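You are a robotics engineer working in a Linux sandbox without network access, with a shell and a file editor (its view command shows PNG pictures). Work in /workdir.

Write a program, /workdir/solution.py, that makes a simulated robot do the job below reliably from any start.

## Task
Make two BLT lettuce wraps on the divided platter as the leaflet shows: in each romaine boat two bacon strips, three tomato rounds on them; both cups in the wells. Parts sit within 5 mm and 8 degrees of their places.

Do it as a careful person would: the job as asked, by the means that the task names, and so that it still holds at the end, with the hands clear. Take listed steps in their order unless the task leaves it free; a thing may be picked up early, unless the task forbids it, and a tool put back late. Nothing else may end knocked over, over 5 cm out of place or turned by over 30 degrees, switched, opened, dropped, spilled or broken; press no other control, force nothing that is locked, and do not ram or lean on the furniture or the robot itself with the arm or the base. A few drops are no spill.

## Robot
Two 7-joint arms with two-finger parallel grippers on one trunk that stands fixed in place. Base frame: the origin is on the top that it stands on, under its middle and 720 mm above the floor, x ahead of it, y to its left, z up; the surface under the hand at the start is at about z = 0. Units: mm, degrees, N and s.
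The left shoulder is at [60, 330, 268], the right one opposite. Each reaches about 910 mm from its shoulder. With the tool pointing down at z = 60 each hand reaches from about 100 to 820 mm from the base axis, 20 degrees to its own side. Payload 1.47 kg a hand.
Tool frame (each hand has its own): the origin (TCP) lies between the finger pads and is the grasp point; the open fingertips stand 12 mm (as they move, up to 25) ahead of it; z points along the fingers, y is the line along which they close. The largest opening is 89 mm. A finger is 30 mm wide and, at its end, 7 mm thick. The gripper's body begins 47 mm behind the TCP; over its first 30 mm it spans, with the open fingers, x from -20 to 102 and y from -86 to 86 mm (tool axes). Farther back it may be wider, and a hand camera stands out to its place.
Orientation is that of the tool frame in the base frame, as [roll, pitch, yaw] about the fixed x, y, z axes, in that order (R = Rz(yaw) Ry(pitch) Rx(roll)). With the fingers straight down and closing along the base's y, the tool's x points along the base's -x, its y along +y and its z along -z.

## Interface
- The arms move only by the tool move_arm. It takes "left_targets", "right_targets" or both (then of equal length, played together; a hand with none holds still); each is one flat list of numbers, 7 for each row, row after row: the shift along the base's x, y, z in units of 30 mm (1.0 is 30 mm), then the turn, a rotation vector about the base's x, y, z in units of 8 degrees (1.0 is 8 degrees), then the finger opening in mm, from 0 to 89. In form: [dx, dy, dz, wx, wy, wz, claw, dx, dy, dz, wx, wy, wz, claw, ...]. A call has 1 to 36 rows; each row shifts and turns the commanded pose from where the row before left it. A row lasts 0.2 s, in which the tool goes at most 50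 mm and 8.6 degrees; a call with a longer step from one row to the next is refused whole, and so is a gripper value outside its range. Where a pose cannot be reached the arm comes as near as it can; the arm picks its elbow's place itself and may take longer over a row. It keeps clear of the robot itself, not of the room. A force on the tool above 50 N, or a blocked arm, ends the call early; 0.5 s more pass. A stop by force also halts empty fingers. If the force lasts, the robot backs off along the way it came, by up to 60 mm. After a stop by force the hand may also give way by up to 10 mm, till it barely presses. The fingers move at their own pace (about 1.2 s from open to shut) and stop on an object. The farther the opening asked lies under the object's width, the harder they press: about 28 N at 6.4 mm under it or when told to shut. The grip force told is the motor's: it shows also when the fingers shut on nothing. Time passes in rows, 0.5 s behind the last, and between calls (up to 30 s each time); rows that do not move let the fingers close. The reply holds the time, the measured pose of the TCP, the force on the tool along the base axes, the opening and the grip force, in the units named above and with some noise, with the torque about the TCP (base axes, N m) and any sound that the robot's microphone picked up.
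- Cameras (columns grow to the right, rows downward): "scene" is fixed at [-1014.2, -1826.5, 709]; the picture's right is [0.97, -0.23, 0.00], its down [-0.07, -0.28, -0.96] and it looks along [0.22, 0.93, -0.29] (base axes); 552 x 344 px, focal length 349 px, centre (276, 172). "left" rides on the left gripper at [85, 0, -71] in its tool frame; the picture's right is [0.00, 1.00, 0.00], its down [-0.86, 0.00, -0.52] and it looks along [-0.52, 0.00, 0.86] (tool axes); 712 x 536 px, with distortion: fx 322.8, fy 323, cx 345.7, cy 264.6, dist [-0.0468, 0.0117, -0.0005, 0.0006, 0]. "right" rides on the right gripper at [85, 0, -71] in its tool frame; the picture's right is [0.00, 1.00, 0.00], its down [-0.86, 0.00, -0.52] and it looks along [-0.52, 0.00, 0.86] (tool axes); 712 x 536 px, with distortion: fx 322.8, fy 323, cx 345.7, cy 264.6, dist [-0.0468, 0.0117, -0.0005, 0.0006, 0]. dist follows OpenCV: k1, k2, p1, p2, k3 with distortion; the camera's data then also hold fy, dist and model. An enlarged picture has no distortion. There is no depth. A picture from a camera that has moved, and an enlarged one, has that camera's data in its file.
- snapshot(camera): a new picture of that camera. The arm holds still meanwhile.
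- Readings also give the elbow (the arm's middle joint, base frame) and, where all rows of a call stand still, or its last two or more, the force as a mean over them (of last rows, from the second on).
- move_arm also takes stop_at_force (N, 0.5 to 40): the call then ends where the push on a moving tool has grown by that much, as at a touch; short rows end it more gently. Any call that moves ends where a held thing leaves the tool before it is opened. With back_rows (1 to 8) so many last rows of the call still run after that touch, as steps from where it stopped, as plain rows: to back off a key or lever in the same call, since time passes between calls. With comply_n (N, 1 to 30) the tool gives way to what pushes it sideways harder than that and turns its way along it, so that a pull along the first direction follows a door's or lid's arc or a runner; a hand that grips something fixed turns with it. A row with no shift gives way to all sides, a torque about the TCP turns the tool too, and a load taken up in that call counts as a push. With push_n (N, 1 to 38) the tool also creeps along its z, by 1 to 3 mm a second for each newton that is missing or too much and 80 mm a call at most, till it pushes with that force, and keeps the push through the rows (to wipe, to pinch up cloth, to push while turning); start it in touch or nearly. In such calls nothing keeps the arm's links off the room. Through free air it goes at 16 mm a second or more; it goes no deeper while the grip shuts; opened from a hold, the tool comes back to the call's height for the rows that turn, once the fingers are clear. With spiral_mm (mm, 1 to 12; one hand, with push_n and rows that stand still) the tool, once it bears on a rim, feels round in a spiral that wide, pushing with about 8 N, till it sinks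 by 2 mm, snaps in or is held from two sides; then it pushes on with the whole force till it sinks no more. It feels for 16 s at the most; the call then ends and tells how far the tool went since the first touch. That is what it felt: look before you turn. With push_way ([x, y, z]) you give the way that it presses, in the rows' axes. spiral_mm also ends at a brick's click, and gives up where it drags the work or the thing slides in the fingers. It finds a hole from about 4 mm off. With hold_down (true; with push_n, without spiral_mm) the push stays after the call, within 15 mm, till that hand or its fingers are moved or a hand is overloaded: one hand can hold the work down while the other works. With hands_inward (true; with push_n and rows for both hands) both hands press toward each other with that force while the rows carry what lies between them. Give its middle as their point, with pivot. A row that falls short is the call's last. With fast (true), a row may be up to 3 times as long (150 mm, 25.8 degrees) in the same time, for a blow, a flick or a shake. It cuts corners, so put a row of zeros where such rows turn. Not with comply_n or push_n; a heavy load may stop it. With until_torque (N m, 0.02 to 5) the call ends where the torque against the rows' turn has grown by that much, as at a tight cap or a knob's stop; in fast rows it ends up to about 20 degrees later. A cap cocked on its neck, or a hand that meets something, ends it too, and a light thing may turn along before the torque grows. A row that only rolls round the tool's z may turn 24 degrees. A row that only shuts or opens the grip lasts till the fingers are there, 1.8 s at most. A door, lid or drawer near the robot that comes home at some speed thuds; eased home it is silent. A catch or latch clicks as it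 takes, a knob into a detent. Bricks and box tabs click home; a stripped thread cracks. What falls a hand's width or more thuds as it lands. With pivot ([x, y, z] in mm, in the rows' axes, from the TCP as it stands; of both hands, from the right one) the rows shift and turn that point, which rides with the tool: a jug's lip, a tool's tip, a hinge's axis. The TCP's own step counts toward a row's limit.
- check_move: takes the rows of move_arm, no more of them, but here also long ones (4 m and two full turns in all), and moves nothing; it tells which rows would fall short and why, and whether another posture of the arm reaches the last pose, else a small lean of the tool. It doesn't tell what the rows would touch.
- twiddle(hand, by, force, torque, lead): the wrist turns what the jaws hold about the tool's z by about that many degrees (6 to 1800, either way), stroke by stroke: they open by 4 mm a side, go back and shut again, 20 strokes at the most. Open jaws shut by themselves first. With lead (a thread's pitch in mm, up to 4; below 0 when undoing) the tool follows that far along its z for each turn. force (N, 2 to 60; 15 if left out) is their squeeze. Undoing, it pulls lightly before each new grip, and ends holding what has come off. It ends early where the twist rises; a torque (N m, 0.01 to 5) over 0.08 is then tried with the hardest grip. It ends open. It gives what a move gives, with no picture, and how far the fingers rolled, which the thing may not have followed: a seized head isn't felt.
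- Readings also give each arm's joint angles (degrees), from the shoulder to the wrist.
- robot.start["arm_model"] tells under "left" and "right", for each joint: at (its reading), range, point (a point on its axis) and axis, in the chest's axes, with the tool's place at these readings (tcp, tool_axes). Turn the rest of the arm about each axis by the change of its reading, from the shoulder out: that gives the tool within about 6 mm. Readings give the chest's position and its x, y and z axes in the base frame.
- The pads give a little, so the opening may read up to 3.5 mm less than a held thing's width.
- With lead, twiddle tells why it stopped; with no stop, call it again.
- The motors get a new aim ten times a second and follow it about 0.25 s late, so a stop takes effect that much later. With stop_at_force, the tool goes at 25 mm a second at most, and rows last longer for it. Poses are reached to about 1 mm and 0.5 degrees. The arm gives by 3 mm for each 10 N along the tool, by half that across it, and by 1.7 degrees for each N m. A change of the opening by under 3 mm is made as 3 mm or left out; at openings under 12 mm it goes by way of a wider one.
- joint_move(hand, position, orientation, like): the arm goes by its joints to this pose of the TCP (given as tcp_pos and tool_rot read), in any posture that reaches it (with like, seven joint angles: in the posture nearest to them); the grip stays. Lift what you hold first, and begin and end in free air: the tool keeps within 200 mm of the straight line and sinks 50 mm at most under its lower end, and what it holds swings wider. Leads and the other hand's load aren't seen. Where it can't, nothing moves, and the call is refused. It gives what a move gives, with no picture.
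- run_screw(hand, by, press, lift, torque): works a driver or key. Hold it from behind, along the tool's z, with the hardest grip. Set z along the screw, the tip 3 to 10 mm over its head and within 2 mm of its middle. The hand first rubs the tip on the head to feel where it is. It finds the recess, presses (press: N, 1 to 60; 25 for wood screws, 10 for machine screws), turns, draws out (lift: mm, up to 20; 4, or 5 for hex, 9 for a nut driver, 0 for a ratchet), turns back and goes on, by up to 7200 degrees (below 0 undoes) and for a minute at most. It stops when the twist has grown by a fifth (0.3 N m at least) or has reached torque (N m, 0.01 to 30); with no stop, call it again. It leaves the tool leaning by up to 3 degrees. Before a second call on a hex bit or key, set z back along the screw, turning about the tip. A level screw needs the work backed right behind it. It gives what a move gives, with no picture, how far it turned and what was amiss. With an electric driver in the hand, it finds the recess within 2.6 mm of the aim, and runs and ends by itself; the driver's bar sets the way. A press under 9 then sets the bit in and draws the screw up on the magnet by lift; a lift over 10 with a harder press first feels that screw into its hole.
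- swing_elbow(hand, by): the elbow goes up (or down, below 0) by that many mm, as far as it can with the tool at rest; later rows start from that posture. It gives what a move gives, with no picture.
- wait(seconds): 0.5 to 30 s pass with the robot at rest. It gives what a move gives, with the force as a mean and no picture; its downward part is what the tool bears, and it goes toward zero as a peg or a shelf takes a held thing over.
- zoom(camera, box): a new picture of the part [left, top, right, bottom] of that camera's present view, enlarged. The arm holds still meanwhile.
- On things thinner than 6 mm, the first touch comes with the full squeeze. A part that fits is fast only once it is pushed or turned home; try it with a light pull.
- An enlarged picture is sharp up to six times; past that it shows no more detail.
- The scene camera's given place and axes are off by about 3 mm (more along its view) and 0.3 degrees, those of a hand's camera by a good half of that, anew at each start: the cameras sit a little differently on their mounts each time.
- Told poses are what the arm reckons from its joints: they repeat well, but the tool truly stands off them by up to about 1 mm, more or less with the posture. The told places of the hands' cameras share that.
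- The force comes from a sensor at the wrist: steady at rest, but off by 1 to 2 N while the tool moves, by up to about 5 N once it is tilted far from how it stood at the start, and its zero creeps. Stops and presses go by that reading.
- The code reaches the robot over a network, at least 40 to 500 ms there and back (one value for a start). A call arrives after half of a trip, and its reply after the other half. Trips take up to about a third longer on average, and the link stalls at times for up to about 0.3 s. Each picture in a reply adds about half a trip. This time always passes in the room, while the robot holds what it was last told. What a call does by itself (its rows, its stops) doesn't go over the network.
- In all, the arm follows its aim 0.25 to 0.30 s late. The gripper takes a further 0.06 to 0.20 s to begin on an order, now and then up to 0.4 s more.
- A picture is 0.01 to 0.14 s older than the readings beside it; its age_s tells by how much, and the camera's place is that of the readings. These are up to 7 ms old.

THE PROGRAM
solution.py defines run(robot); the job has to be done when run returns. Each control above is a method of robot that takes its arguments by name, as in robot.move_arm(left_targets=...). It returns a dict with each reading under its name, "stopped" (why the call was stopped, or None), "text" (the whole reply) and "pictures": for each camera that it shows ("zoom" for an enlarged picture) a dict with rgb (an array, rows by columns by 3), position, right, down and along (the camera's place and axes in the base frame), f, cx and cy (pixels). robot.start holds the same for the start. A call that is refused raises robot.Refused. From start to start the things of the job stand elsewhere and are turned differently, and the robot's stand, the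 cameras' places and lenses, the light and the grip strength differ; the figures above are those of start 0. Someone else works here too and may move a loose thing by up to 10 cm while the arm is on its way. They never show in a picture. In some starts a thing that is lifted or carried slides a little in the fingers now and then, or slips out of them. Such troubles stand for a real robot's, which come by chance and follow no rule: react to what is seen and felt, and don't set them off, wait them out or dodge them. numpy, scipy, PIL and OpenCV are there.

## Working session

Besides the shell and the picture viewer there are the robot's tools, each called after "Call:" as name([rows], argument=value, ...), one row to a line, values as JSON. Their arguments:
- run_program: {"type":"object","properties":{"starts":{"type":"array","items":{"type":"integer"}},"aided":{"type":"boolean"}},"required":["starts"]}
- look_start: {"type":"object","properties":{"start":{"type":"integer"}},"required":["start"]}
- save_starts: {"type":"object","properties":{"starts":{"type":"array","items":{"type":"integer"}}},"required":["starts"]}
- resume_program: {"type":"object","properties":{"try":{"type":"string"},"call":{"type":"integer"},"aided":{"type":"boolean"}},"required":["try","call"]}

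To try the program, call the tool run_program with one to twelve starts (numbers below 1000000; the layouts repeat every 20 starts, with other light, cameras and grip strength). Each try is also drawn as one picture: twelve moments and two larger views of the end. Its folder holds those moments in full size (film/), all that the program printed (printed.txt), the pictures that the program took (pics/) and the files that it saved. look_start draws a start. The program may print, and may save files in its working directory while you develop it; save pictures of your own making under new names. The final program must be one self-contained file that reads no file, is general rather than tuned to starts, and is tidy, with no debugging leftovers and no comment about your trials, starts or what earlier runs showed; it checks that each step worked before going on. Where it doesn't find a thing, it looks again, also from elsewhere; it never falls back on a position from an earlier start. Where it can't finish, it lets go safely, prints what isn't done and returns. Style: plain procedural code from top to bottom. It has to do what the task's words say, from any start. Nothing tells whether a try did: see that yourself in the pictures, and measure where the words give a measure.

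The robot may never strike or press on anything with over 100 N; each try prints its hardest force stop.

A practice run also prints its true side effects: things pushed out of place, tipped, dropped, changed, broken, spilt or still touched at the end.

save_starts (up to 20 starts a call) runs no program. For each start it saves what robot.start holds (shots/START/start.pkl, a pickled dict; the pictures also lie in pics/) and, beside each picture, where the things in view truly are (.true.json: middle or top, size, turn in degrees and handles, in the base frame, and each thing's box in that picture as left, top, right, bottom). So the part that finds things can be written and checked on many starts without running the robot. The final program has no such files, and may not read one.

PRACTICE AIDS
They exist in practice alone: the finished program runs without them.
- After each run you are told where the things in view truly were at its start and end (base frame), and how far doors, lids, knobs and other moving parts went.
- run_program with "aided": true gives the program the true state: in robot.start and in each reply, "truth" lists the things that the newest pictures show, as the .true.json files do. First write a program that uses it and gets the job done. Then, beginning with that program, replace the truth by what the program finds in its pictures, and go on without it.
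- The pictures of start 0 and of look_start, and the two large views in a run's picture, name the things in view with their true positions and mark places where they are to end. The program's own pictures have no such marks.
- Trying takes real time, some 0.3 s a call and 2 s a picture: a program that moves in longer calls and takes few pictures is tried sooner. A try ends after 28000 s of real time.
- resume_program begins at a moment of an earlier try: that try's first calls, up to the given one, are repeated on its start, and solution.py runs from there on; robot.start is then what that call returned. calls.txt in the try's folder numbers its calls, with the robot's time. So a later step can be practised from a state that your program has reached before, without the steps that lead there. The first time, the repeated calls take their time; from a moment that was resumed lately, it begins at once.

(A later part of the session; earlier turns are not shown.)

Call:
run_program(starts=[61,78,26,12], aided=true)

```text
start 61: the program ran to its end; ended at 1359 s after 824 calls; force stops 0; side effects: none; picture: runs/023_start61/film.png
truly, at the start (base frame, mm): romaine boat middle [392.0, 418.0, 20.0], turned 107.0 degrees; crisp bacon strip middle [327.0, -295.0, 18.0], turned 0.0 degrees; crisp bacon strip middle [389.0, -295.0, 18.0], turned 0.0 degrees; roma tomato round middle [234.0, -235.0, 12.0], turned 95.0 degrees; roma tomato round middle [263.0, -384.0, 12.0], turned 127.0 degrees; roma tomato round middle [260.0, -456.0, 12.0], turned 145.0 degrees; romaine boat middle [388.0, 229.0, 21.0], turned 95.0 degrees; crisp bacon strip middle [327.0, -435.0, 18.0], turned 0.0 degrees; crisp bacon strip middle [389.0, -435.0, 18.0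], turned 0.0 degrees; roma tomato round middle [194.0, -477.0, 12.0], turned 155.0 degrees; roma tomato round middle [199.0, -293.0, 12.0], turned -90.0 degrees; roma tomato round middle [163.0, -365.0, 11.0], turned 115.0 degrees; pickle cup middle [158.0, 203.0, 23.0], turned -178.0 degrees; lettuce wrap leaflet middle [555.0, -50.0, 133.0], turned -90.0 degrees; green prep board middle [300.0, 265.0, 4.0], turned -90.0 degrees; divided platter middle [285.0, -50.0, 7.0], turned -90.0 degrees
truly, at the end (base frame, mm): romaine boat middle [283.0, 45.0, 19.0], turned -88.0 degrees; crisp bacon strip middle [286.0, 59.0, 11.0], turned -88.0 degrees; crisp bacon strip middle [287.0, -132.0, 11.0], turned 90.0 degrees; roma tomato round middle [244.0, 45.0, 17.0], turned 61.0 degrees; roma tomato round middle [329.0, 47.0, 17.0], turned 127.0 degrees; roma tomato round middle [286.0, 46.0, 17.0], turned 115.0 degrees; romaine boat middle [283.0, -146.0, 19.0], turned -90.0 degrees; crisp bacon strip middle [287.0, 30.0, 11.0], turned 91.0 degrees; crisp bacon strip middle [286.0, -161.0, 11.0], turned -90.0 degrees; roma tomato round middle [287.0, -146.0, 17.0], turned -162.0 degrees; roma tomato round middle [330.0, -146.0, 17.0], turned -164.0 degrees; roma tomato round middle [157.0, -367.0, 9.0], turned 113.0 degrees; special sauce cup middle [198.0, 298.0, 25.0], turned -90.0 degrees; pickle cup middle [158.0, 203.0, 23.0], turned -178.0 degrees; bacon rack board middle [295.0, -365.0, 8.0], turned -90.0 degrees; green prep board middle [300.0, 265.0, 4.0], turned -90.0 degrees
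boat: the arm fell short
boat: the fingers have no proper hold on the boat
boat: the boat doesn't sit in its place
tomato: the tomato isn't between the fingers
tomato: the arm fell short
tomato: the arm fell short
tomato: the tomato isn't between the fingers
tomato: the arm fell short
tomato: the arm fell short
tomato: the tomato isn't between the fingers
tomato: the tomato isn't between the fingers
tomato: the tomato isn't between the fingers
tomato: the tomato isn't between the fingers
tomato: the arm fell short
tomato: the arm fell short
tomato: the tomato isn't between the fingers
tomato: the arm fell short
tomato: the arm fell short
tomato: the arm fell short
tomato: the tomato isn't between the fingers
tomato: the arm fell short
tomato: the arm fell short
giving up: too many setbacks with the tomato
not done: 1 of 6 places for tomato
not done: 1 of 1 places for pickle
not done: 1 of 1 places for sauce

start 78: the program ran to its end; ended at 1094 s after 722 calls; force stops 0; side effects: none; picture: runs/023_start78/film.png
truly, at the start (base frame, mm): romaine boat middle [408.0, 407.0, 21.0], turned -74.0 degrees; crisp bacon strip middle [329.0, -298.0, 18.0], turned 1.0 degrees; crisp bacon strip middle [391.0, -297.0, 18.0], turned 1.0 degrees; roma tomato round middle [163.0, -377.0, 10.0], turned 38.0 degrees; romaine boat middle [316.0, 243.0, 21.0], turned -93.0 degrees; crisp bacon strip middle [332.0, -438.0, 18.0], turned 1.0 degrees; crisp bacon strip middle [394.0, -437.0, 18.0], turned 1.0 degrees; roma tomato round middle [251.0, -465.0, 12.0], turned 33.0 degrees; roma tomato round middle [176.0, -452.0, 12.0], turned -163.0 degrees; pickle cup middle [179.0, 185.0, 25.0], turned -93.0 degrees; green prep board middle [285.0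, 272.0, 4.0], turned -93.0 degrees; lettuce wrap leaflet middle [553.0, -61.0, 133.0], turned -92.0 degrees; bacon rack board middle [299.0, -369.0, 8.0], turned -89.0 degrees; divided platter middle [285.0, -50.0, 7.0], turned -90.0 degrees
truly, at the end (base frame, mm): romaine boat middle [284.0, 45.0, 19.0], turned -91.0 degrees; crisp bacon strip middle [290.0, 60.0, 11.0], turned 90.0 degrees; crisp bacon strip middle [289.0, 30.0, 11.0], turned 90.0 degrees; roma tomato round middle [331.0, 46.0, 17.0], turned -19.0 degrees; roma tomato round middle [153.0, -380.0, 8.0], turned 36.0 degrees; roma tomato round middle [246.0, 46.0, 17.0], turned 18.0 degrees; romaine boat middle [284.0, -147.0, 19.0], turned -90.0 degrees; crisp bacon strip middle [288.0, -132.0, 11.0], turned 89.0 degrees; crisp bacon strip middle [289.0, -162.0, 11.0], turned 89.0 degrees; roma tomato round middle [288.0, 47.0, 17.0], turned 23.0 degrees; roma tomato round middle [331.0, -147.0, 17.0], turned -38.0 degrees; roma tomato round middle [288.0, -146.0, 17.0], turned -154.0 degrees; special sauce cup middle [168.0, 304.0, 25.0], turned 173.0 degrees; pickle cup middle [179.0, 185.0, 25.0], turned -93.0 degrees; bacon rack board middle [299.0, -369.0, 8.0], turned -89.0 degrees; green prep board middle [285.0, 272.0, 4.0], turned -93.0 degrees
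tomato: the tomato isn't between the fingers
tomato: the arm fell short
tomato: the tomato isn't between the fingers
tomato: the arm fell short
tomato: the arm fell short
tomato: the tomato isn't between the fingers
tomato: the arm fell short
tomato: the arm fell short
tomato: the tomato isn't between the fingers
tomato: the arm fell short
tomato: the tomato isn't between the fingers
tomato: the arm fell short
tomato: the tomato isn't between the fingers
tomato: the arm fell short
tomato: the arm fell short
giving up: too many setbacks with the tomato
not done: 1 of 6 places for tomato
not done: 1 of 1 places for pickle
not done: 1 of 1 places for sauce

start 26: the program ran to its end; ended at 598 s after 442 calls; force stops 0; side effects: none; picture: runs/023_start26/film.png
truly, at the start (base frame, mm): romaine boat middle [459.0, 278.0, 21.0], turned -74.0 degrees; crisp bacon strip middle [369.0, -396.0, 18.0], turned -1.0 degrees; crisp bacon strip middle [431.0, -397.0, 18.0], turned -1.0 degrees; roma tomato round middle [310.0, -357.0, 12.0], turned -91.0 degrees; roma tomato round middle [309.0, -429.0, 12.0], turned -91.0 degrees; roma tomato round middle [308.0, -501.0, 12.0], turned -91.0 degrees; romaine boat middle [367.0, 128.0, 21.0], turned -90.0 degrees; crisp bacon strip middle [367.0, -536.0, 18.0], turned -1.0 degrees; crisp bacon strip middle [429.0, -537.0, 18.0], turned -1.0 degrees; roma tomato round middle [259.0, -569.0, 12.0], turned -56.0 degrees; roma tomato round middle [241.0, -392.0, 12.0], turned -91.0 degrees; roma tomato round middle [240.0, -464.0, 12.0], turned -91.0 degrees; special sauce cup middle [234.0, 190.0, 25.0], turned -90.0 degrees; pickle cup middle [213.0, 61.0, 25.0], turned 58.0 degrees; green prep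 board middle [335.0, 156.0, 4.0], turned -90.0 degrees; lettuce wrap leaflet middle [604.0, -198.0, 133.0], turned -88.0 degrees
truly, at the end (base frame, mm): romaine boat middle [335.0, -55.0, 19.0], turned -91.0 degrees; crisp bacon strip middle [339.0, -40.0, 11.0], turned -89.0 degrees; crisp bacon strip middle [338.0, -70.0, 11.0], turned -90.0 degrees; roma tomato round middle [295.0, -54.0, 17.0], turned -21.0 degrees; roma tomato round middle [380.0, -53.0, 17.0], turned -91.0 degrees; roma tomato round middle [337.0, -54.0, 17.0], turned -91.0 degrees; romaine boat middle [334.0, -246.0, 19.0], turned -90.0 degrees; crisp bacon strip middle [339.0, -231.0, 11.0], turned -90.0 degrees; crisp bacon strip middle [339.0, -260.0, 11.0], turned -90.0 degrees; roma tomato round middle [337.0, -246.0, 17.0], turned -116.0 degrees; roma tomato round middle [295.0, -246.0, 17.0], turned -104.0 degrees; roma tomato round middle [381.0, -245.0, 17.0], turned -91.0 degrees; special sauce cup middle [283.0, -150.0, 23.0], turned -80.0 degrees; pickle cup middle [387.0, -150.0, 23.0], turned -2.0 degrees; divided platter middle [335.0, -150.0, 7.0], turned -90.0 degrees; bacon rack board middle [336.0, -465.0, 8.0], turned -91.0 degrees

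start 12: the program ran to its end; ended at 667 s after 499 calls; force stops 0; side effects: none; picture: runs/023_start12/film.png
truly, at the start (base frame, mm): romaine boat middle [397.0, 374.0, 21.0], turned 92.0 degrees; crisp bacon strip middle [385.0, -331.0, 18.0], turned -9.0 degrees; crisp bacon strip middle [446.0, -341.0, 18.0], turned -9.0 degrees; roma tomato round middle [328.0, -265.0, 12.0], turned 3.0 degrees; roma tomato round middle [320.0, -355.0, 12.0], turned -99.0 degrees; roma tomato round middle [304.0, -478.0, 12.0], turned 146.0 degrees; romaine boat middle [441.0, 264.0, 21.0], turned -89.0 degrees; crisp bacon strip middle [362.0, -469.0, 18.0], turned -9.0 degrees; crisp bacon strip middle [423.0, -479.0, 18.0], turned -9.0 degrees; roma tomato round middle [227.0, -443.0, 12.0], turned -143.0 degrees; roma tomato round middle [247.0, -379.0, 12.0], turned -99.0 degrees; special sauce cup middle [248.0, 298.0, 25.0], turned -90.0 degrees; pickle cup middle [248.0, 173.0, 25.0], turned -90.0 degrees; lettuce wrap leaflet middle [615.0, -56.0, 133.0], turned -89.0 degrees; divided platter middle [335.0, -50.0, 7.0], turned -90.0 degrees; green prep board middle [350.0, 265.0, 4.0], turned -90.0 degrees
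truly, at the end (base frame, mm): romaine boat middle [334.0, 46.0, 19.0], turned -91.0 degrees; crisp bacon strip middle [338.0, 61.0, 11.0], turned -91.0 degrees; crisp bacon strip middle [338.0, 31.0, 11.0], turned 90.0 degrees; roma tomato round middle [337.0, 46.0, 17.0], turned 4.0 degrees; roma tomato round middle [380.0, 45.0, 17.0], turned -99.0 degrees; roma tomato round middle [380.0, -146.0, 17.0], turned 116.0 degrees; romaine boat middle [334.0, -147.0, 19.0], turned -90.0 degrees; crisp bacon strip middle [339.0, -131.0, 11.0], turned -90.0 degrees; crisp bacon strip middle [336.0, -161.0, 11.0], turned -90.0 degrees; roma tomato round middle [337.0, -148.0, 17.0], turned -133.0 degrees; roma tomato round middle [295.0, 46.0, 17.0], turned -100.0 degrees; roma tomato round middle [294.0, -146.0, 17.0], turned -137.0 degrees; special sauce cup middle [283.0, -49.0, 23.0], turned -116.0 degrees; pickle cup middle [387.0, -50.0, 23.0], turned -140.0 degrees; divided platter middle [335.0, -50.0, 7.0], turned -90.0 degrees; lettuce wrap leaflet middle [615.0, -56.0, 133.0], turned -89.0 degrees
tomato: the tomato isn't between the fingers
```

```bash
cd /workdir; grep -v -E "seen|follow|posture" runs/023_start61/log.txt | awk '$1<135' | cut -c1-170 | head -50; echo ...; grep -v -E "seen|follow" runs/023_start61/log.txt | awk '/PICK tomato \[16/{f=1} f' | cut -c1-170 | head -64
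```

```text
  10.8 #1 platter [285.7 -49.5 7.4] h-0 t0 0.98
  22.3 #4 calibrated right [285.2 -49.6 7.0] h0 t0 0.99 [0.8 0.2 2.0 -0.0 -0.1 -0.0]
  39.7 #7 calibrated left [286.0 -49.4 7.0] h0 t0 0.92 [1.0 -0.9 3.8 0.0 -0.1 -0.1]
  43.4 #8 PICK boat [388.6 229.9 20.8] h-175 t3 5.39
  50.7 #9 measured boat [390.0 229.7 21.5] h-175 t2 0.87 | err [2.0 0.7 0.5] t0
  53.3 #10 measured boat [390.3 229.6 21.8] h-175 t2 0.86 | err [2.3 0.6 0.8] t0
  61.6 #10 grip boat 76.50 78.30 5.50
  61.6 #11 held boat [56.2 0.5 14.3] [1.6 -1.4] 0.70 5.50 | err [1.2 0.8 0.6] t0
  69.5 #12 held boat [56.3 0.4 14.5] [-3.1 2.4] 0.67 4.90 | err [-1.1 -1.0 0.7] t1
  71.1 #12 short left [230.3 -115.1 91.8] [230.4 -145.0 92.4] [175 -66 -91 120 -69 76 113]
  71.1 #12 PRINT boat: the arm fell short
  89.7 #13 PICK boat [285.2 -114.7 21.2] h-1 t9 179.11
  93.3 #14 measured boat [286.2 -113.4 26.5] h-0 t11 0.87 | err [1.2 1.6 1.5] t12
  95.3 #15 measured boat [286.3 -113.4 26.4] h-0 t10 0.85 | err [1.3 1.6 1.4] t12
 104.2 #15 grip boat 76.50 74.80 0.00
 104.2 #15 PRINT boat: the fingers have no proper hold on the boat
 113.2 #16 PICK boat [287.5 -113.4 21.1] h-3 t8 177.32
 117.0 #17 measured boat [288.7 -111.8 27.1] h-2 t11 0.87 | err [1.7 1.2 2.1] t12
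 119.1 #18 measured boat [288.7 -111.8 27.1] h-2 t11 0.85 | err [1.7 1.2 2.1] t12
 128.6 #18 grip boat 75.75 77.50 4.40
 128.6 #19 held boat [55.6 -1.0 13.5] [-0.5 19.9] 0.70 4.40 | err [2.1 -0.7 2.1] t11
 132.5 #20 held boat [55.5 -1.2 14.4] [0.6 20.5] 0.67 4.00 | err [2.9 0.5 1.5] t1
...
 632.4 #105 PICK tomato [163.8 -365.1 12.1] h-0 t20 180
 634.3 #105 posture right True [8 -39 -12 146 -8 72 2]
 641.9 #106 measured tomato [162.8 -364.8 10.5] h1 t19 1.00 | err [-0.2 0.2 -0.5] t21
 645.3 #107 measured tomato [162.7 -364.6 10.4] h1 t19 1.00 | err [-0.3 0.4 -0.6] t21
 646.7 #107 short right [165.0 -365.7 58.5] [163.8 -365.0 55.5] [-122 -18 94 157 -159 -43 131]
 646.7 #107 PRINT tomato: the arm fell short
 651.5 #107 posture right False [-90 -22 55 125 -161 -69 136]
 663.6 #109 PICK tomato [163.7 -364.8 12.1] h1 t20 180
 666.2 #109 posture right True [-1 -42 -6 149 -4 74 -4]
 674.8 #110 measured tomato [162.7 -364.6 10.4] h2 t19 1.00 | err [-0.3 0.4 -0.6] t21
 678.1 #111 measured tomato [162.7 -364.6 10.4] h2 t19 1.00 | err [-0.3 0.4 -0.6] t21
 679.7 #111 short right [165.4 -366.1 60.0] [163.9 -365.0 55.3] [-120 -18 92 157 -159 -43 132]
 679.7 #111 PRINT tomato: the arm fell short
 684.7 #111 posture right False [-90 -22 56 125 -161 -69 137]
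 695.1 #111 posture right False [-7 -38 44 137 26 74 23]
 702.2 #113 PICK tomato [163.6 -364.9 12.1] h1 t20 140
 704.1 #113 posture right True [17 -45 -19 148 -14 75 6]
 712.7 #114 measured tomato [162.8 -364.7 10.3] h0 t19 1.00 | err [-0.2 0.3 -0.7] t21
 716.3 #115 measured tomato [162.9 -364.5 10.4] h0 t19 1.00 | err [-0.1 0.5 -0.6] t21
 722.5 #115 ground 7.9 True
 726.5 #115 grip tomato 37.60 38.10 0.00
 726.5 #116 held tomato [8.0 -0.9 27.3] [45.5 -8.3] 1.00 0.00 | err [1.6 -0.2 0.6] t18
 726.5 #116 spot [260.0 -409.0] 106.01
 730.8 #117 held tomato [8.0 -0.9 27.3] [45.5 -8.3] 0.00 0.00 | err [66.5 68.1 39.7] t0
 732.8 #118 held tomato [7.8 -0.8 25.5] [44.9 -8.1] 0.13 0.10 | err [65.9 68.3 76.6] t0
 734.5 #118 PRINT tomato: the tomato isn't between the fingers
 737.0 #118 posture right False [60 -28 -59 126 155 -72 -124]
 747.1 #118 posture right False [-8 -39 44 137 27 75 21]
 754.5 #120 PICK tomato [269.7 -283.1 12.0] h-0 t3 250
 759.8 #121 measured tomato [269.7 -283.1 11.9] h0 t3 0.99 | err [-0.3 -0.1 -0.1] t0
 763.0 #122 measured tomato [269.6 -283.0 11.7] h0 t2 1.00 | err [-0.4 -0.0 -0.3] t0
 768.6 #122 ground 8.4 True
 775.7 #122 grip tomato 36.70 36.70 1.50
 775.7 #123 held tomato [0.3 -0.5 20.6] [0.1 -0.3] 0.95 1.50 | err [-0.4 0.5 0.1] t0
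 781.0 #124 held tomato [-0.1 -0.8 20.7] [0.9 -0.8] 1.00 1.00 | err [0.6 0.5 -0.3] t0
 784.0 #125 held tomato [-0.7 -0.9 19.6] [-2.4 1.2] 0.65 0.90 | err [-0.5 1.0 0.3] t0
 787.5 #125 down False [0.5 0.2 0.6] [0.7 0.2 -0.7] [44 -4 -10 158 -2 26 35]
 793.3 #126 placed tomato (44, -96, 10) [0.9 0.4 0.0] 0.00 1.39 1.00 | err [0.1 0.8 0.0] t0 TRUE [1.0 0.0 0.0] y-164
 796.1 #127 PICK tomato [161.3 -366.2 12.1] h0 t18 180
 797.9 #127 posture right True [32 -44 -29 145 -21 76 15]
 805.1 #127 short right [188.7 -376.4 102.1] [185.7 -374.9 89.7] [-99 -4 77 150 -176 -51 155]
 805.1 #127 PRINT tomato: the arm fell short
 810.0 #127 posture right False [-91 -22 55 125 -160 -69 134]
 821.1 #129 PICK tomato [160.9 -366.2 12.1] h0 t18 180
 823.8 #129 posture right True [-0 -43 -8 149 -5 74 -5]
 832.2 #129 short right [189.6 -377.0 104.3] [185.8 -375.1 89.8] [-99 -5 76 150 -175 -52 153]
 832.2 #129 PRINT tomato: the arm fell short
 836.2 #129 posture right False [-92 -22 56 125 -161 -69 135]
 846.7 #131 PICK tomato [161.1 -365.9 12.1] h1 t18 150
 848.6 #131 posture right True [-2 -42 -7 148 -5 74 -6]
 856.6 #132 measured tomato [159.2 -365.6 8.8] h1 t17 1.00 | err [-0.8 0.4 -1.2] t18
 860.0 #133 measured tomato [159.3 -365.5 8.8] h1 t17 1.00 | err [-0.7 0.5 -1.2] t18
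 865.8 #133 ground 8.1 True
 869.8 #133 grip tomato 37.60 38.10 0.20
 869.8 #134 held tomato [5.9 -0.7 28.6] [48.5 -3.4] 1.00 0.20 | err [-0.5 1.1 -0.9] t17
 869.8 #134 spot [262.0 -403.7] 107.73
 874.7 #135 held tomato [5.9 -0.7 28.6] [48.5 -3.4] 0.00 0.00 | err [66.4 73.7 40.6] t0
 876.6 #136 held tomato [5.3 -0.7 25.0] [63.0 1.0] 0.35 0.00 | err [67.3 73.7 78.8] t0
 878.4 #136 PRINT tomato: the tomato isn't between the fingers
 881.1 #136 posture right False [62 -29 -60 126 154 -72 -135]
 893.4 #138 PICK tomato [193.5 -477.3 12.0] h-1 t4 90
 895.2 #138 posture right True [-3 -43 -10 149 -7 74 -8]
 902.8 #139 measured tomato [194.0 -476.9 13.0] h-2 t3 1.00 | err [-0.0 0.1 1.0] t0
 905.8 #140 measured tomato [193.9 -477.0 12.7] h-7 t2 1.00 | err [-0.1 -0.0 0.7] t0
```

```bash
cd /workdir; grep -v -E "seen|follow" runs/023_start78/log.txt | awk '/PICK tomato \[16/{f=1} f' | cut -c1-170 | head -36; grep -h -B6 -A3 PRINT runs/023_start12/log.txt | cut -c1-170; grep -c "slip felt" runs/023*/log.txt;  grep -c SLIDE runs/023*/log.txt
```

```text
 473.4 #90 PICK tomato [165.6 -375.9 12.1] h0 t16 180
 474.9 #90 posture right True [11 -39 -13 146 -9 72 3]
 482.8 #91 measured tomato [165.0 -376.2 11.6] h-1 t16 1.00 | err [3.0 0.8 1.6] t17
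 485.6 #92 measured tomato [164.5 -376.4 11.0] h-8 t16 1.00 | err [2.5 0.6 1.0] t17
 486.6 #92 short right [167.5 -378.1 60.8] [165.4 -376.8 55.1] [-95 -4 69 158 -175 -39 149]
 486.6 #92 PRINT tomato: the arm fell short
 490.5 #92 posture right False [-91 -20 54 124 -164 -68 134]
 499.9 #94 PICK tomato [163.6 -376.4 12.1] h1 t17 180
 501.5 #94 posture right True [-3 -42 -6 148 -4 73 -6]
 509.3 #95 measured tomato [161.8 -376.5 9.2] h2 t16 1.00 | err [-0.2 0.5 -0.8] t17
 513.4 #96 measured tomato [161.5 -376.4 8.6] h3 t16 1.00 | err [-0.5 0.6 -1.4] t17
 519.7 #96 ground 5.1 True
 523.2 #96 grip tomato 38.50 38.70 0.10
 523.2 #97 held tomato [5.8 0.2 27.3] [48.1 11.0] 0.98 0.10 | err [-0.5 -0.1 -1.1] t17
 523.2 #97 spot [258.0 -414.0] 101.58
 526.9 #98 held tomato [5.7 0.1 27.0] [45.9 10.9] 0.09 0.00 | err [83.1 38.0 40.6] t0
 528.5 #99 held tomato [5.6 0.1 26.4] [50.5 11.2] 0.13 0.00 | err [82.7 37.6 76.8] t0
 529.9 #99 PRINT tomato: the tomato isn't between the fingers
 532.1 #99 posture right False [-118 -43 61 128 -143 -80 105]
 541.8 #99 posture right False [-9 -39 45 137 28 75 21]
 548.7 #101 PICK tomato [270.4 -284.4 12.0] h-0 t3 130
 552.4 #102 measured tomato [271.9 -286.2 17.1] h-12 t3 1.00 | err [1.9 -2.2 5.1] t0
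 555.0 #103 measured tomato [271.0 -285.1 14.2] h-8 t2 1.00 | err [1.0 -1.1 2.2] t0
 560.9 #103 ground 8.3 True
 564.5 #103 grip tomato 37.60 38.10 0.60
 564.5 #104 held tomato [-1.5 -0.2 20.3] [0.1 -1.2] 1.00 0.60 | err [-0.0 -0.4 0.1] t0
 568.9 #105 held tomato [-1.8 -0.3 20.9] [-1.4 -2.5] 1.00 1.40 | err [-0.5 -0.1 -0.1] t0
 572.1 #106 held tomato [-2.1 -0.4 20.6] [-1.5 -2.6] 0.91 0.70 | err [-1.2 -0.1 0.1] t0
 575.1 #106 down False [-0.4 -0.7 -0.4] [0.3 0.0 -0.5] [25 -3 9 158 2 26 33]
 581.3 #107 placed tomato (44, -96, 10) [1.9 -0.8 -0.0] -0.01 1.81 1.00 | err [-0.3 0.5 -0.0] t0 TRUE [2.0 -1.0 0.0] y-38
 583.5 #108 PICK tomato [164.0 -374.0 12.1] h-0 t17 180
 585.0 #108 posture right True [15 -40 -17 146 -12 73 6]
 592.3 #109 measured tomato [162.0 -374.2 9.3] h0 t16 1.00 | err [-0.0 -0.2 -0.7] t17
 595.3 #110 measured tomato [161.5 -374.0 8.6] h-1 t16 1.00 | err [-0.5 -0.0 -1.4] t17
 596.4 #110 short right [163.5 -375.6 56.4] [162.5 -374.5 53.5] [-126 -8 98 157 -171 -39 143]
 596.4 #110 PRINT tomato: the arm fell short
 453.6 #89 ground 8.3 True
 457.0 #89 grip tomato 38.50 38.90 0.30
 457.0 #90 held tomato [0.8 0.6 20.5] [1.4 0.8] 1.00 0.30 | err [0.5 -0.8 -0.0] t0
 457.0 #90 spot [260.0 -436.0] 58.00
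 460.2 #91 held tomato [0.8 0.6 20.5] [1.4 0.8] 0.00 0.00 | err [13.0 -56.2 40.1] t0
 461.8 #92 held tomato [0.8 0.6 20.5] [1.4 0.8] 0.00 0.00 | err [12.9 -55.9 75.9] t0
 463.1 #92 PRINT tomato: the tomato isn't between the fingers
 466.2 #92 posture right False [73 27 -121 126 -155 -71 132]
 475.6 #92 posture right False [-10 -38 42 137 25 74 18]
 479.1 #93 follow 1.00 0.33 [-0.3 0.1 -0.0]
runs/023_start12/log.txt:0
runs/023_start26/log.txt:0
runs/023_start61/log.txt:0
runs/023_start78/log.txt:0
runs/023_start12/log.txt:0
runs/023_start26/log.txt:0
runs/023_start61/log.txt:0
runs/023_start78/log.txt:0
```

```bash
cd /workdir; for r in runs/013_start1 runs/019_start* runs/023*; do echo $r; grep -E " down " $r/log.txt | sed 's/.*\] \[\([^]]*\)\]$/\1/' | awk '{printf "(%s %s %s %s|%s) ",$1,$2,$3,$5,$7}'; echo; done; grep -v -E "seen|follow|posture" runs/023_start61/log.txt | awk '$1>130 && $1<235' | cut -c1-170
```

```text
runs/013_start1
(115 34 -46 36|46) (47 -3 14 -10|-110) (44 15 15 -7|64) (50 11 8 -2|59) (40 -9 1 0|41) (66 -14 -34 -17|49) (111 22 -51 30|37) (46 11 17 -6|69) (10 24 44 -28|74) 
runs/019_start26
(75 42 -8 7|65) (89 17 -28 16|49) 
runs/019_start27
(64 14 -4 2|59) (72 -11 -36 -16|51) (36 35 27 -22|75) (30 32 31 -23|75) (12 10 34 -10|55) (9 6 34 -7|49) (22 39 42 -35|83) (28 33 38 -29|84) (64 36 -11 15|45) 
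runs/019_start32
(66 26 1 -6|71) (115 3 -60 -8|-117) (48 19 7 -4|58) 
runs/019_start46
(68 42 2 -2|71) (73 15 -12 6|55) (105 15 -58 23|28) (31 4 12 -2|45) 
runs/019_start52
(66 26 -1 1|64) (116 5 -61 4|-130) (41 19 14 -8|61) (34 16 18 -9|59) (50 -2 -15 -2|37) (84 -8 -56 -15|42) (171 -38 -116 -50|88) (18 18 40 -21|73) (170 -43 -116 -52|84) (7 -3 27 2|31) (55 -9 -19 -7|43) (-1 4 31 -4|32) (70 23 -21 14|40) (39 14 20 -8|66) 
runs/023_start12
(85 28 -20 15|54) (144 -50 -94 -72|-76) (65 19 -10 6|50) (64 15 -11 5|49) (113 -13 -82 -26|54) (114 -64 -87 -74|83) (41 22 9 -6|53) (52 18 2 -1|54) (66 14 -8 4|55) (129 -18 -103 -34|55) (117 -55 -90 -70|83) (5 -11 37 15|28) (29 23 21 -13|59) (38 14 22 -9|66) 
runs/023_start26
(75 42 -7 7|66) (88 17 -27 15|49) (50 7 -3 1|45) (88 5 -44 8|38) (16 -11 4 1|18) (35 -13 -24 -11|22) (58 12 -17 7|36) (95 10 -48 16|34) (13 3 36 -4|52) (15 -3 0 -0|15) (29 -11 -14 -5|20) (1 -20 24 18|8) (71 36 -18 14|46) (94 30 -30 22|50) 
runs/023_start61
(45 20 23 -11|76) (49 26 22 -16|84) (90 -7 -35 -18|-106) (40 15 19 -10|67) (45 11 13 -4|61) (42 -10 -2 -0|41) (68 -16 -36 -19|50) (171 -40 -115 -51|90) (62 14 -4 1|58) (23 14 40 -17|76) (44 -4 -10 -2|35) (69 -12 -34 -14|49) 
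runs/023_start78
(98 27 -29 20|56) (143 -21 -90 -42|90) (19 19 40 -21|75) (19 14 37 -15|69) (24 -10 18 8|36) (25 -13 13 7|32) (26 19 28 -16|66) (52 14 6 -3|61) (92 12 -27 11|56) (25 -3 9 2|33) (-9 -15 55 28|20) 
 132.5 #20 held boat [55.5 -1.2 14.4] [0.6 20.5] 0.67 4.00 | err [2.9 0.5 1.5] t1
 135.8 #21 held boat [55.5 -1.3 14.9] [1.5 20.9] 0.77 4.00 | err [3.1 0.4 0.7] t2
 139.8 #21 down False [-0.2 -0.5 -1.1] [-0.1 0.4 0.3] [45 20 23 132 -11 17 76]
 145.4 #22 placed boat (0, -96, 12) [-3.4 -1.0 -0.0] 1.52 1.32 0.85 | err [0.8 0.6 0.1] t0 TRUE [-3.0 -1.0 0.0] y-89
 145.4 #22 PRINT boat: the boat doesn't sit in its place
 149.7 #24 placed boat (0, -96, 12) [-3.9 -1.0 -0.0] 1.76 1.37 0.86 | err [0.2 0.6 0.1] t0 TRUE [-3.0 -1.0 0.0] y-89
 149.7 #24 PICK boat [284.1 -145.8 20.8] h3 t2 182.50
 152.5 #25 measured boat [284.5 -145.7 21.3] h2 t3 0.87 | err [2.5 1.3 2.3] t0
 155.0 #26 measured boat [284.3 -145.7 21.0] h2 t2 0.88 | err [2.3 1.3 2.0] t0
 163.2 #26 grip boat 75.00 78.30 9.40
 163.2 #27 held boat [56.1 0.1 16.6] [0.1 -2.3] 0.63 9.40 | err [3.2 0.7 1.8] t0
 165.7 #28 held boat [56.1 0.1 18.3] [1.5 -1.8] 0.69 8.20 | err [3.5 0.6 0.4] t1
 169.3 #28 down True [0.5 0.3 -0.1] [0.1 0.4 1.2] [49 26 22 120 -16 37 84]
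 175.0 #29 placed boat (0, -96, 12) [-2.6 0.7 -0.0] 0.86 1.28 0.87 | err [0.5 0.3 0.1] t0 TRUE [-2.0 1.0 0.0] y-89
 178.4 #30 PICK boat [393.0 418.4 20.5] h-162 t5 -161.66
 182.7 #31 measured boat [393.2 418.9 19.3] h-162 t6 0.85 | err [1.2 0.9 -0.7] t9
 185.2 #32 measured boat [393.2 418.7 19.7] h-162 t7 0.86 | err [1.2 0.7 -0.3] t9
 197.5 #32 grip boat 76.50 78.30 3.70
 197.5 #33 held boat [-56.6 0.4 11.1] [-6.5 -3.0] 0.78 3.70 | err [-0.6 0.6 0.6] t9
 206.1 #34 held boat [-56.8 0.8 12.4] [-6.9 2.6] 0.74 3.60 | err [0.5 -0.1 -0.9] t2
 209.5 #35 held boat [-56.8 1.1 13.8] [-7.3 4.9] 0.76 2.40 | err [0.6 -1.2 -1.1] t5
 213.2 #35 down False [-0.7 0.5 -0.8] [0.2 0.9 0.4] [90 -7 -35 165 -18 13 -106]
 223.0 #36 placed boat (0, 96, 12) [-3.0 1.0 -0.0] 2.00 1.75 0.82 | err [-0.2 1.5 -0.1] t0 TRUE [-2.0 0.0 0.0] y-88
 224.8 #37 placed boat (0, -96, 12) [-1.8 0.8 -0.0] 1.69 1.98 0.82 | err [1.4 0.3 0.1] t0 TRUE [-2.0 1.0 0.0] y-89
 224.8 #37 placed boat (0, 96, 12) [-2.6 0.7 -0.0] 1.25 2.48 0.77 | err [0.3 1.2 -0.1] t0 TRUE [-2.0 0.0 0.0] y-88
 230.4 #38 PICK bacon [325.7 -294.4 15.1] h89 t3 269.30
```

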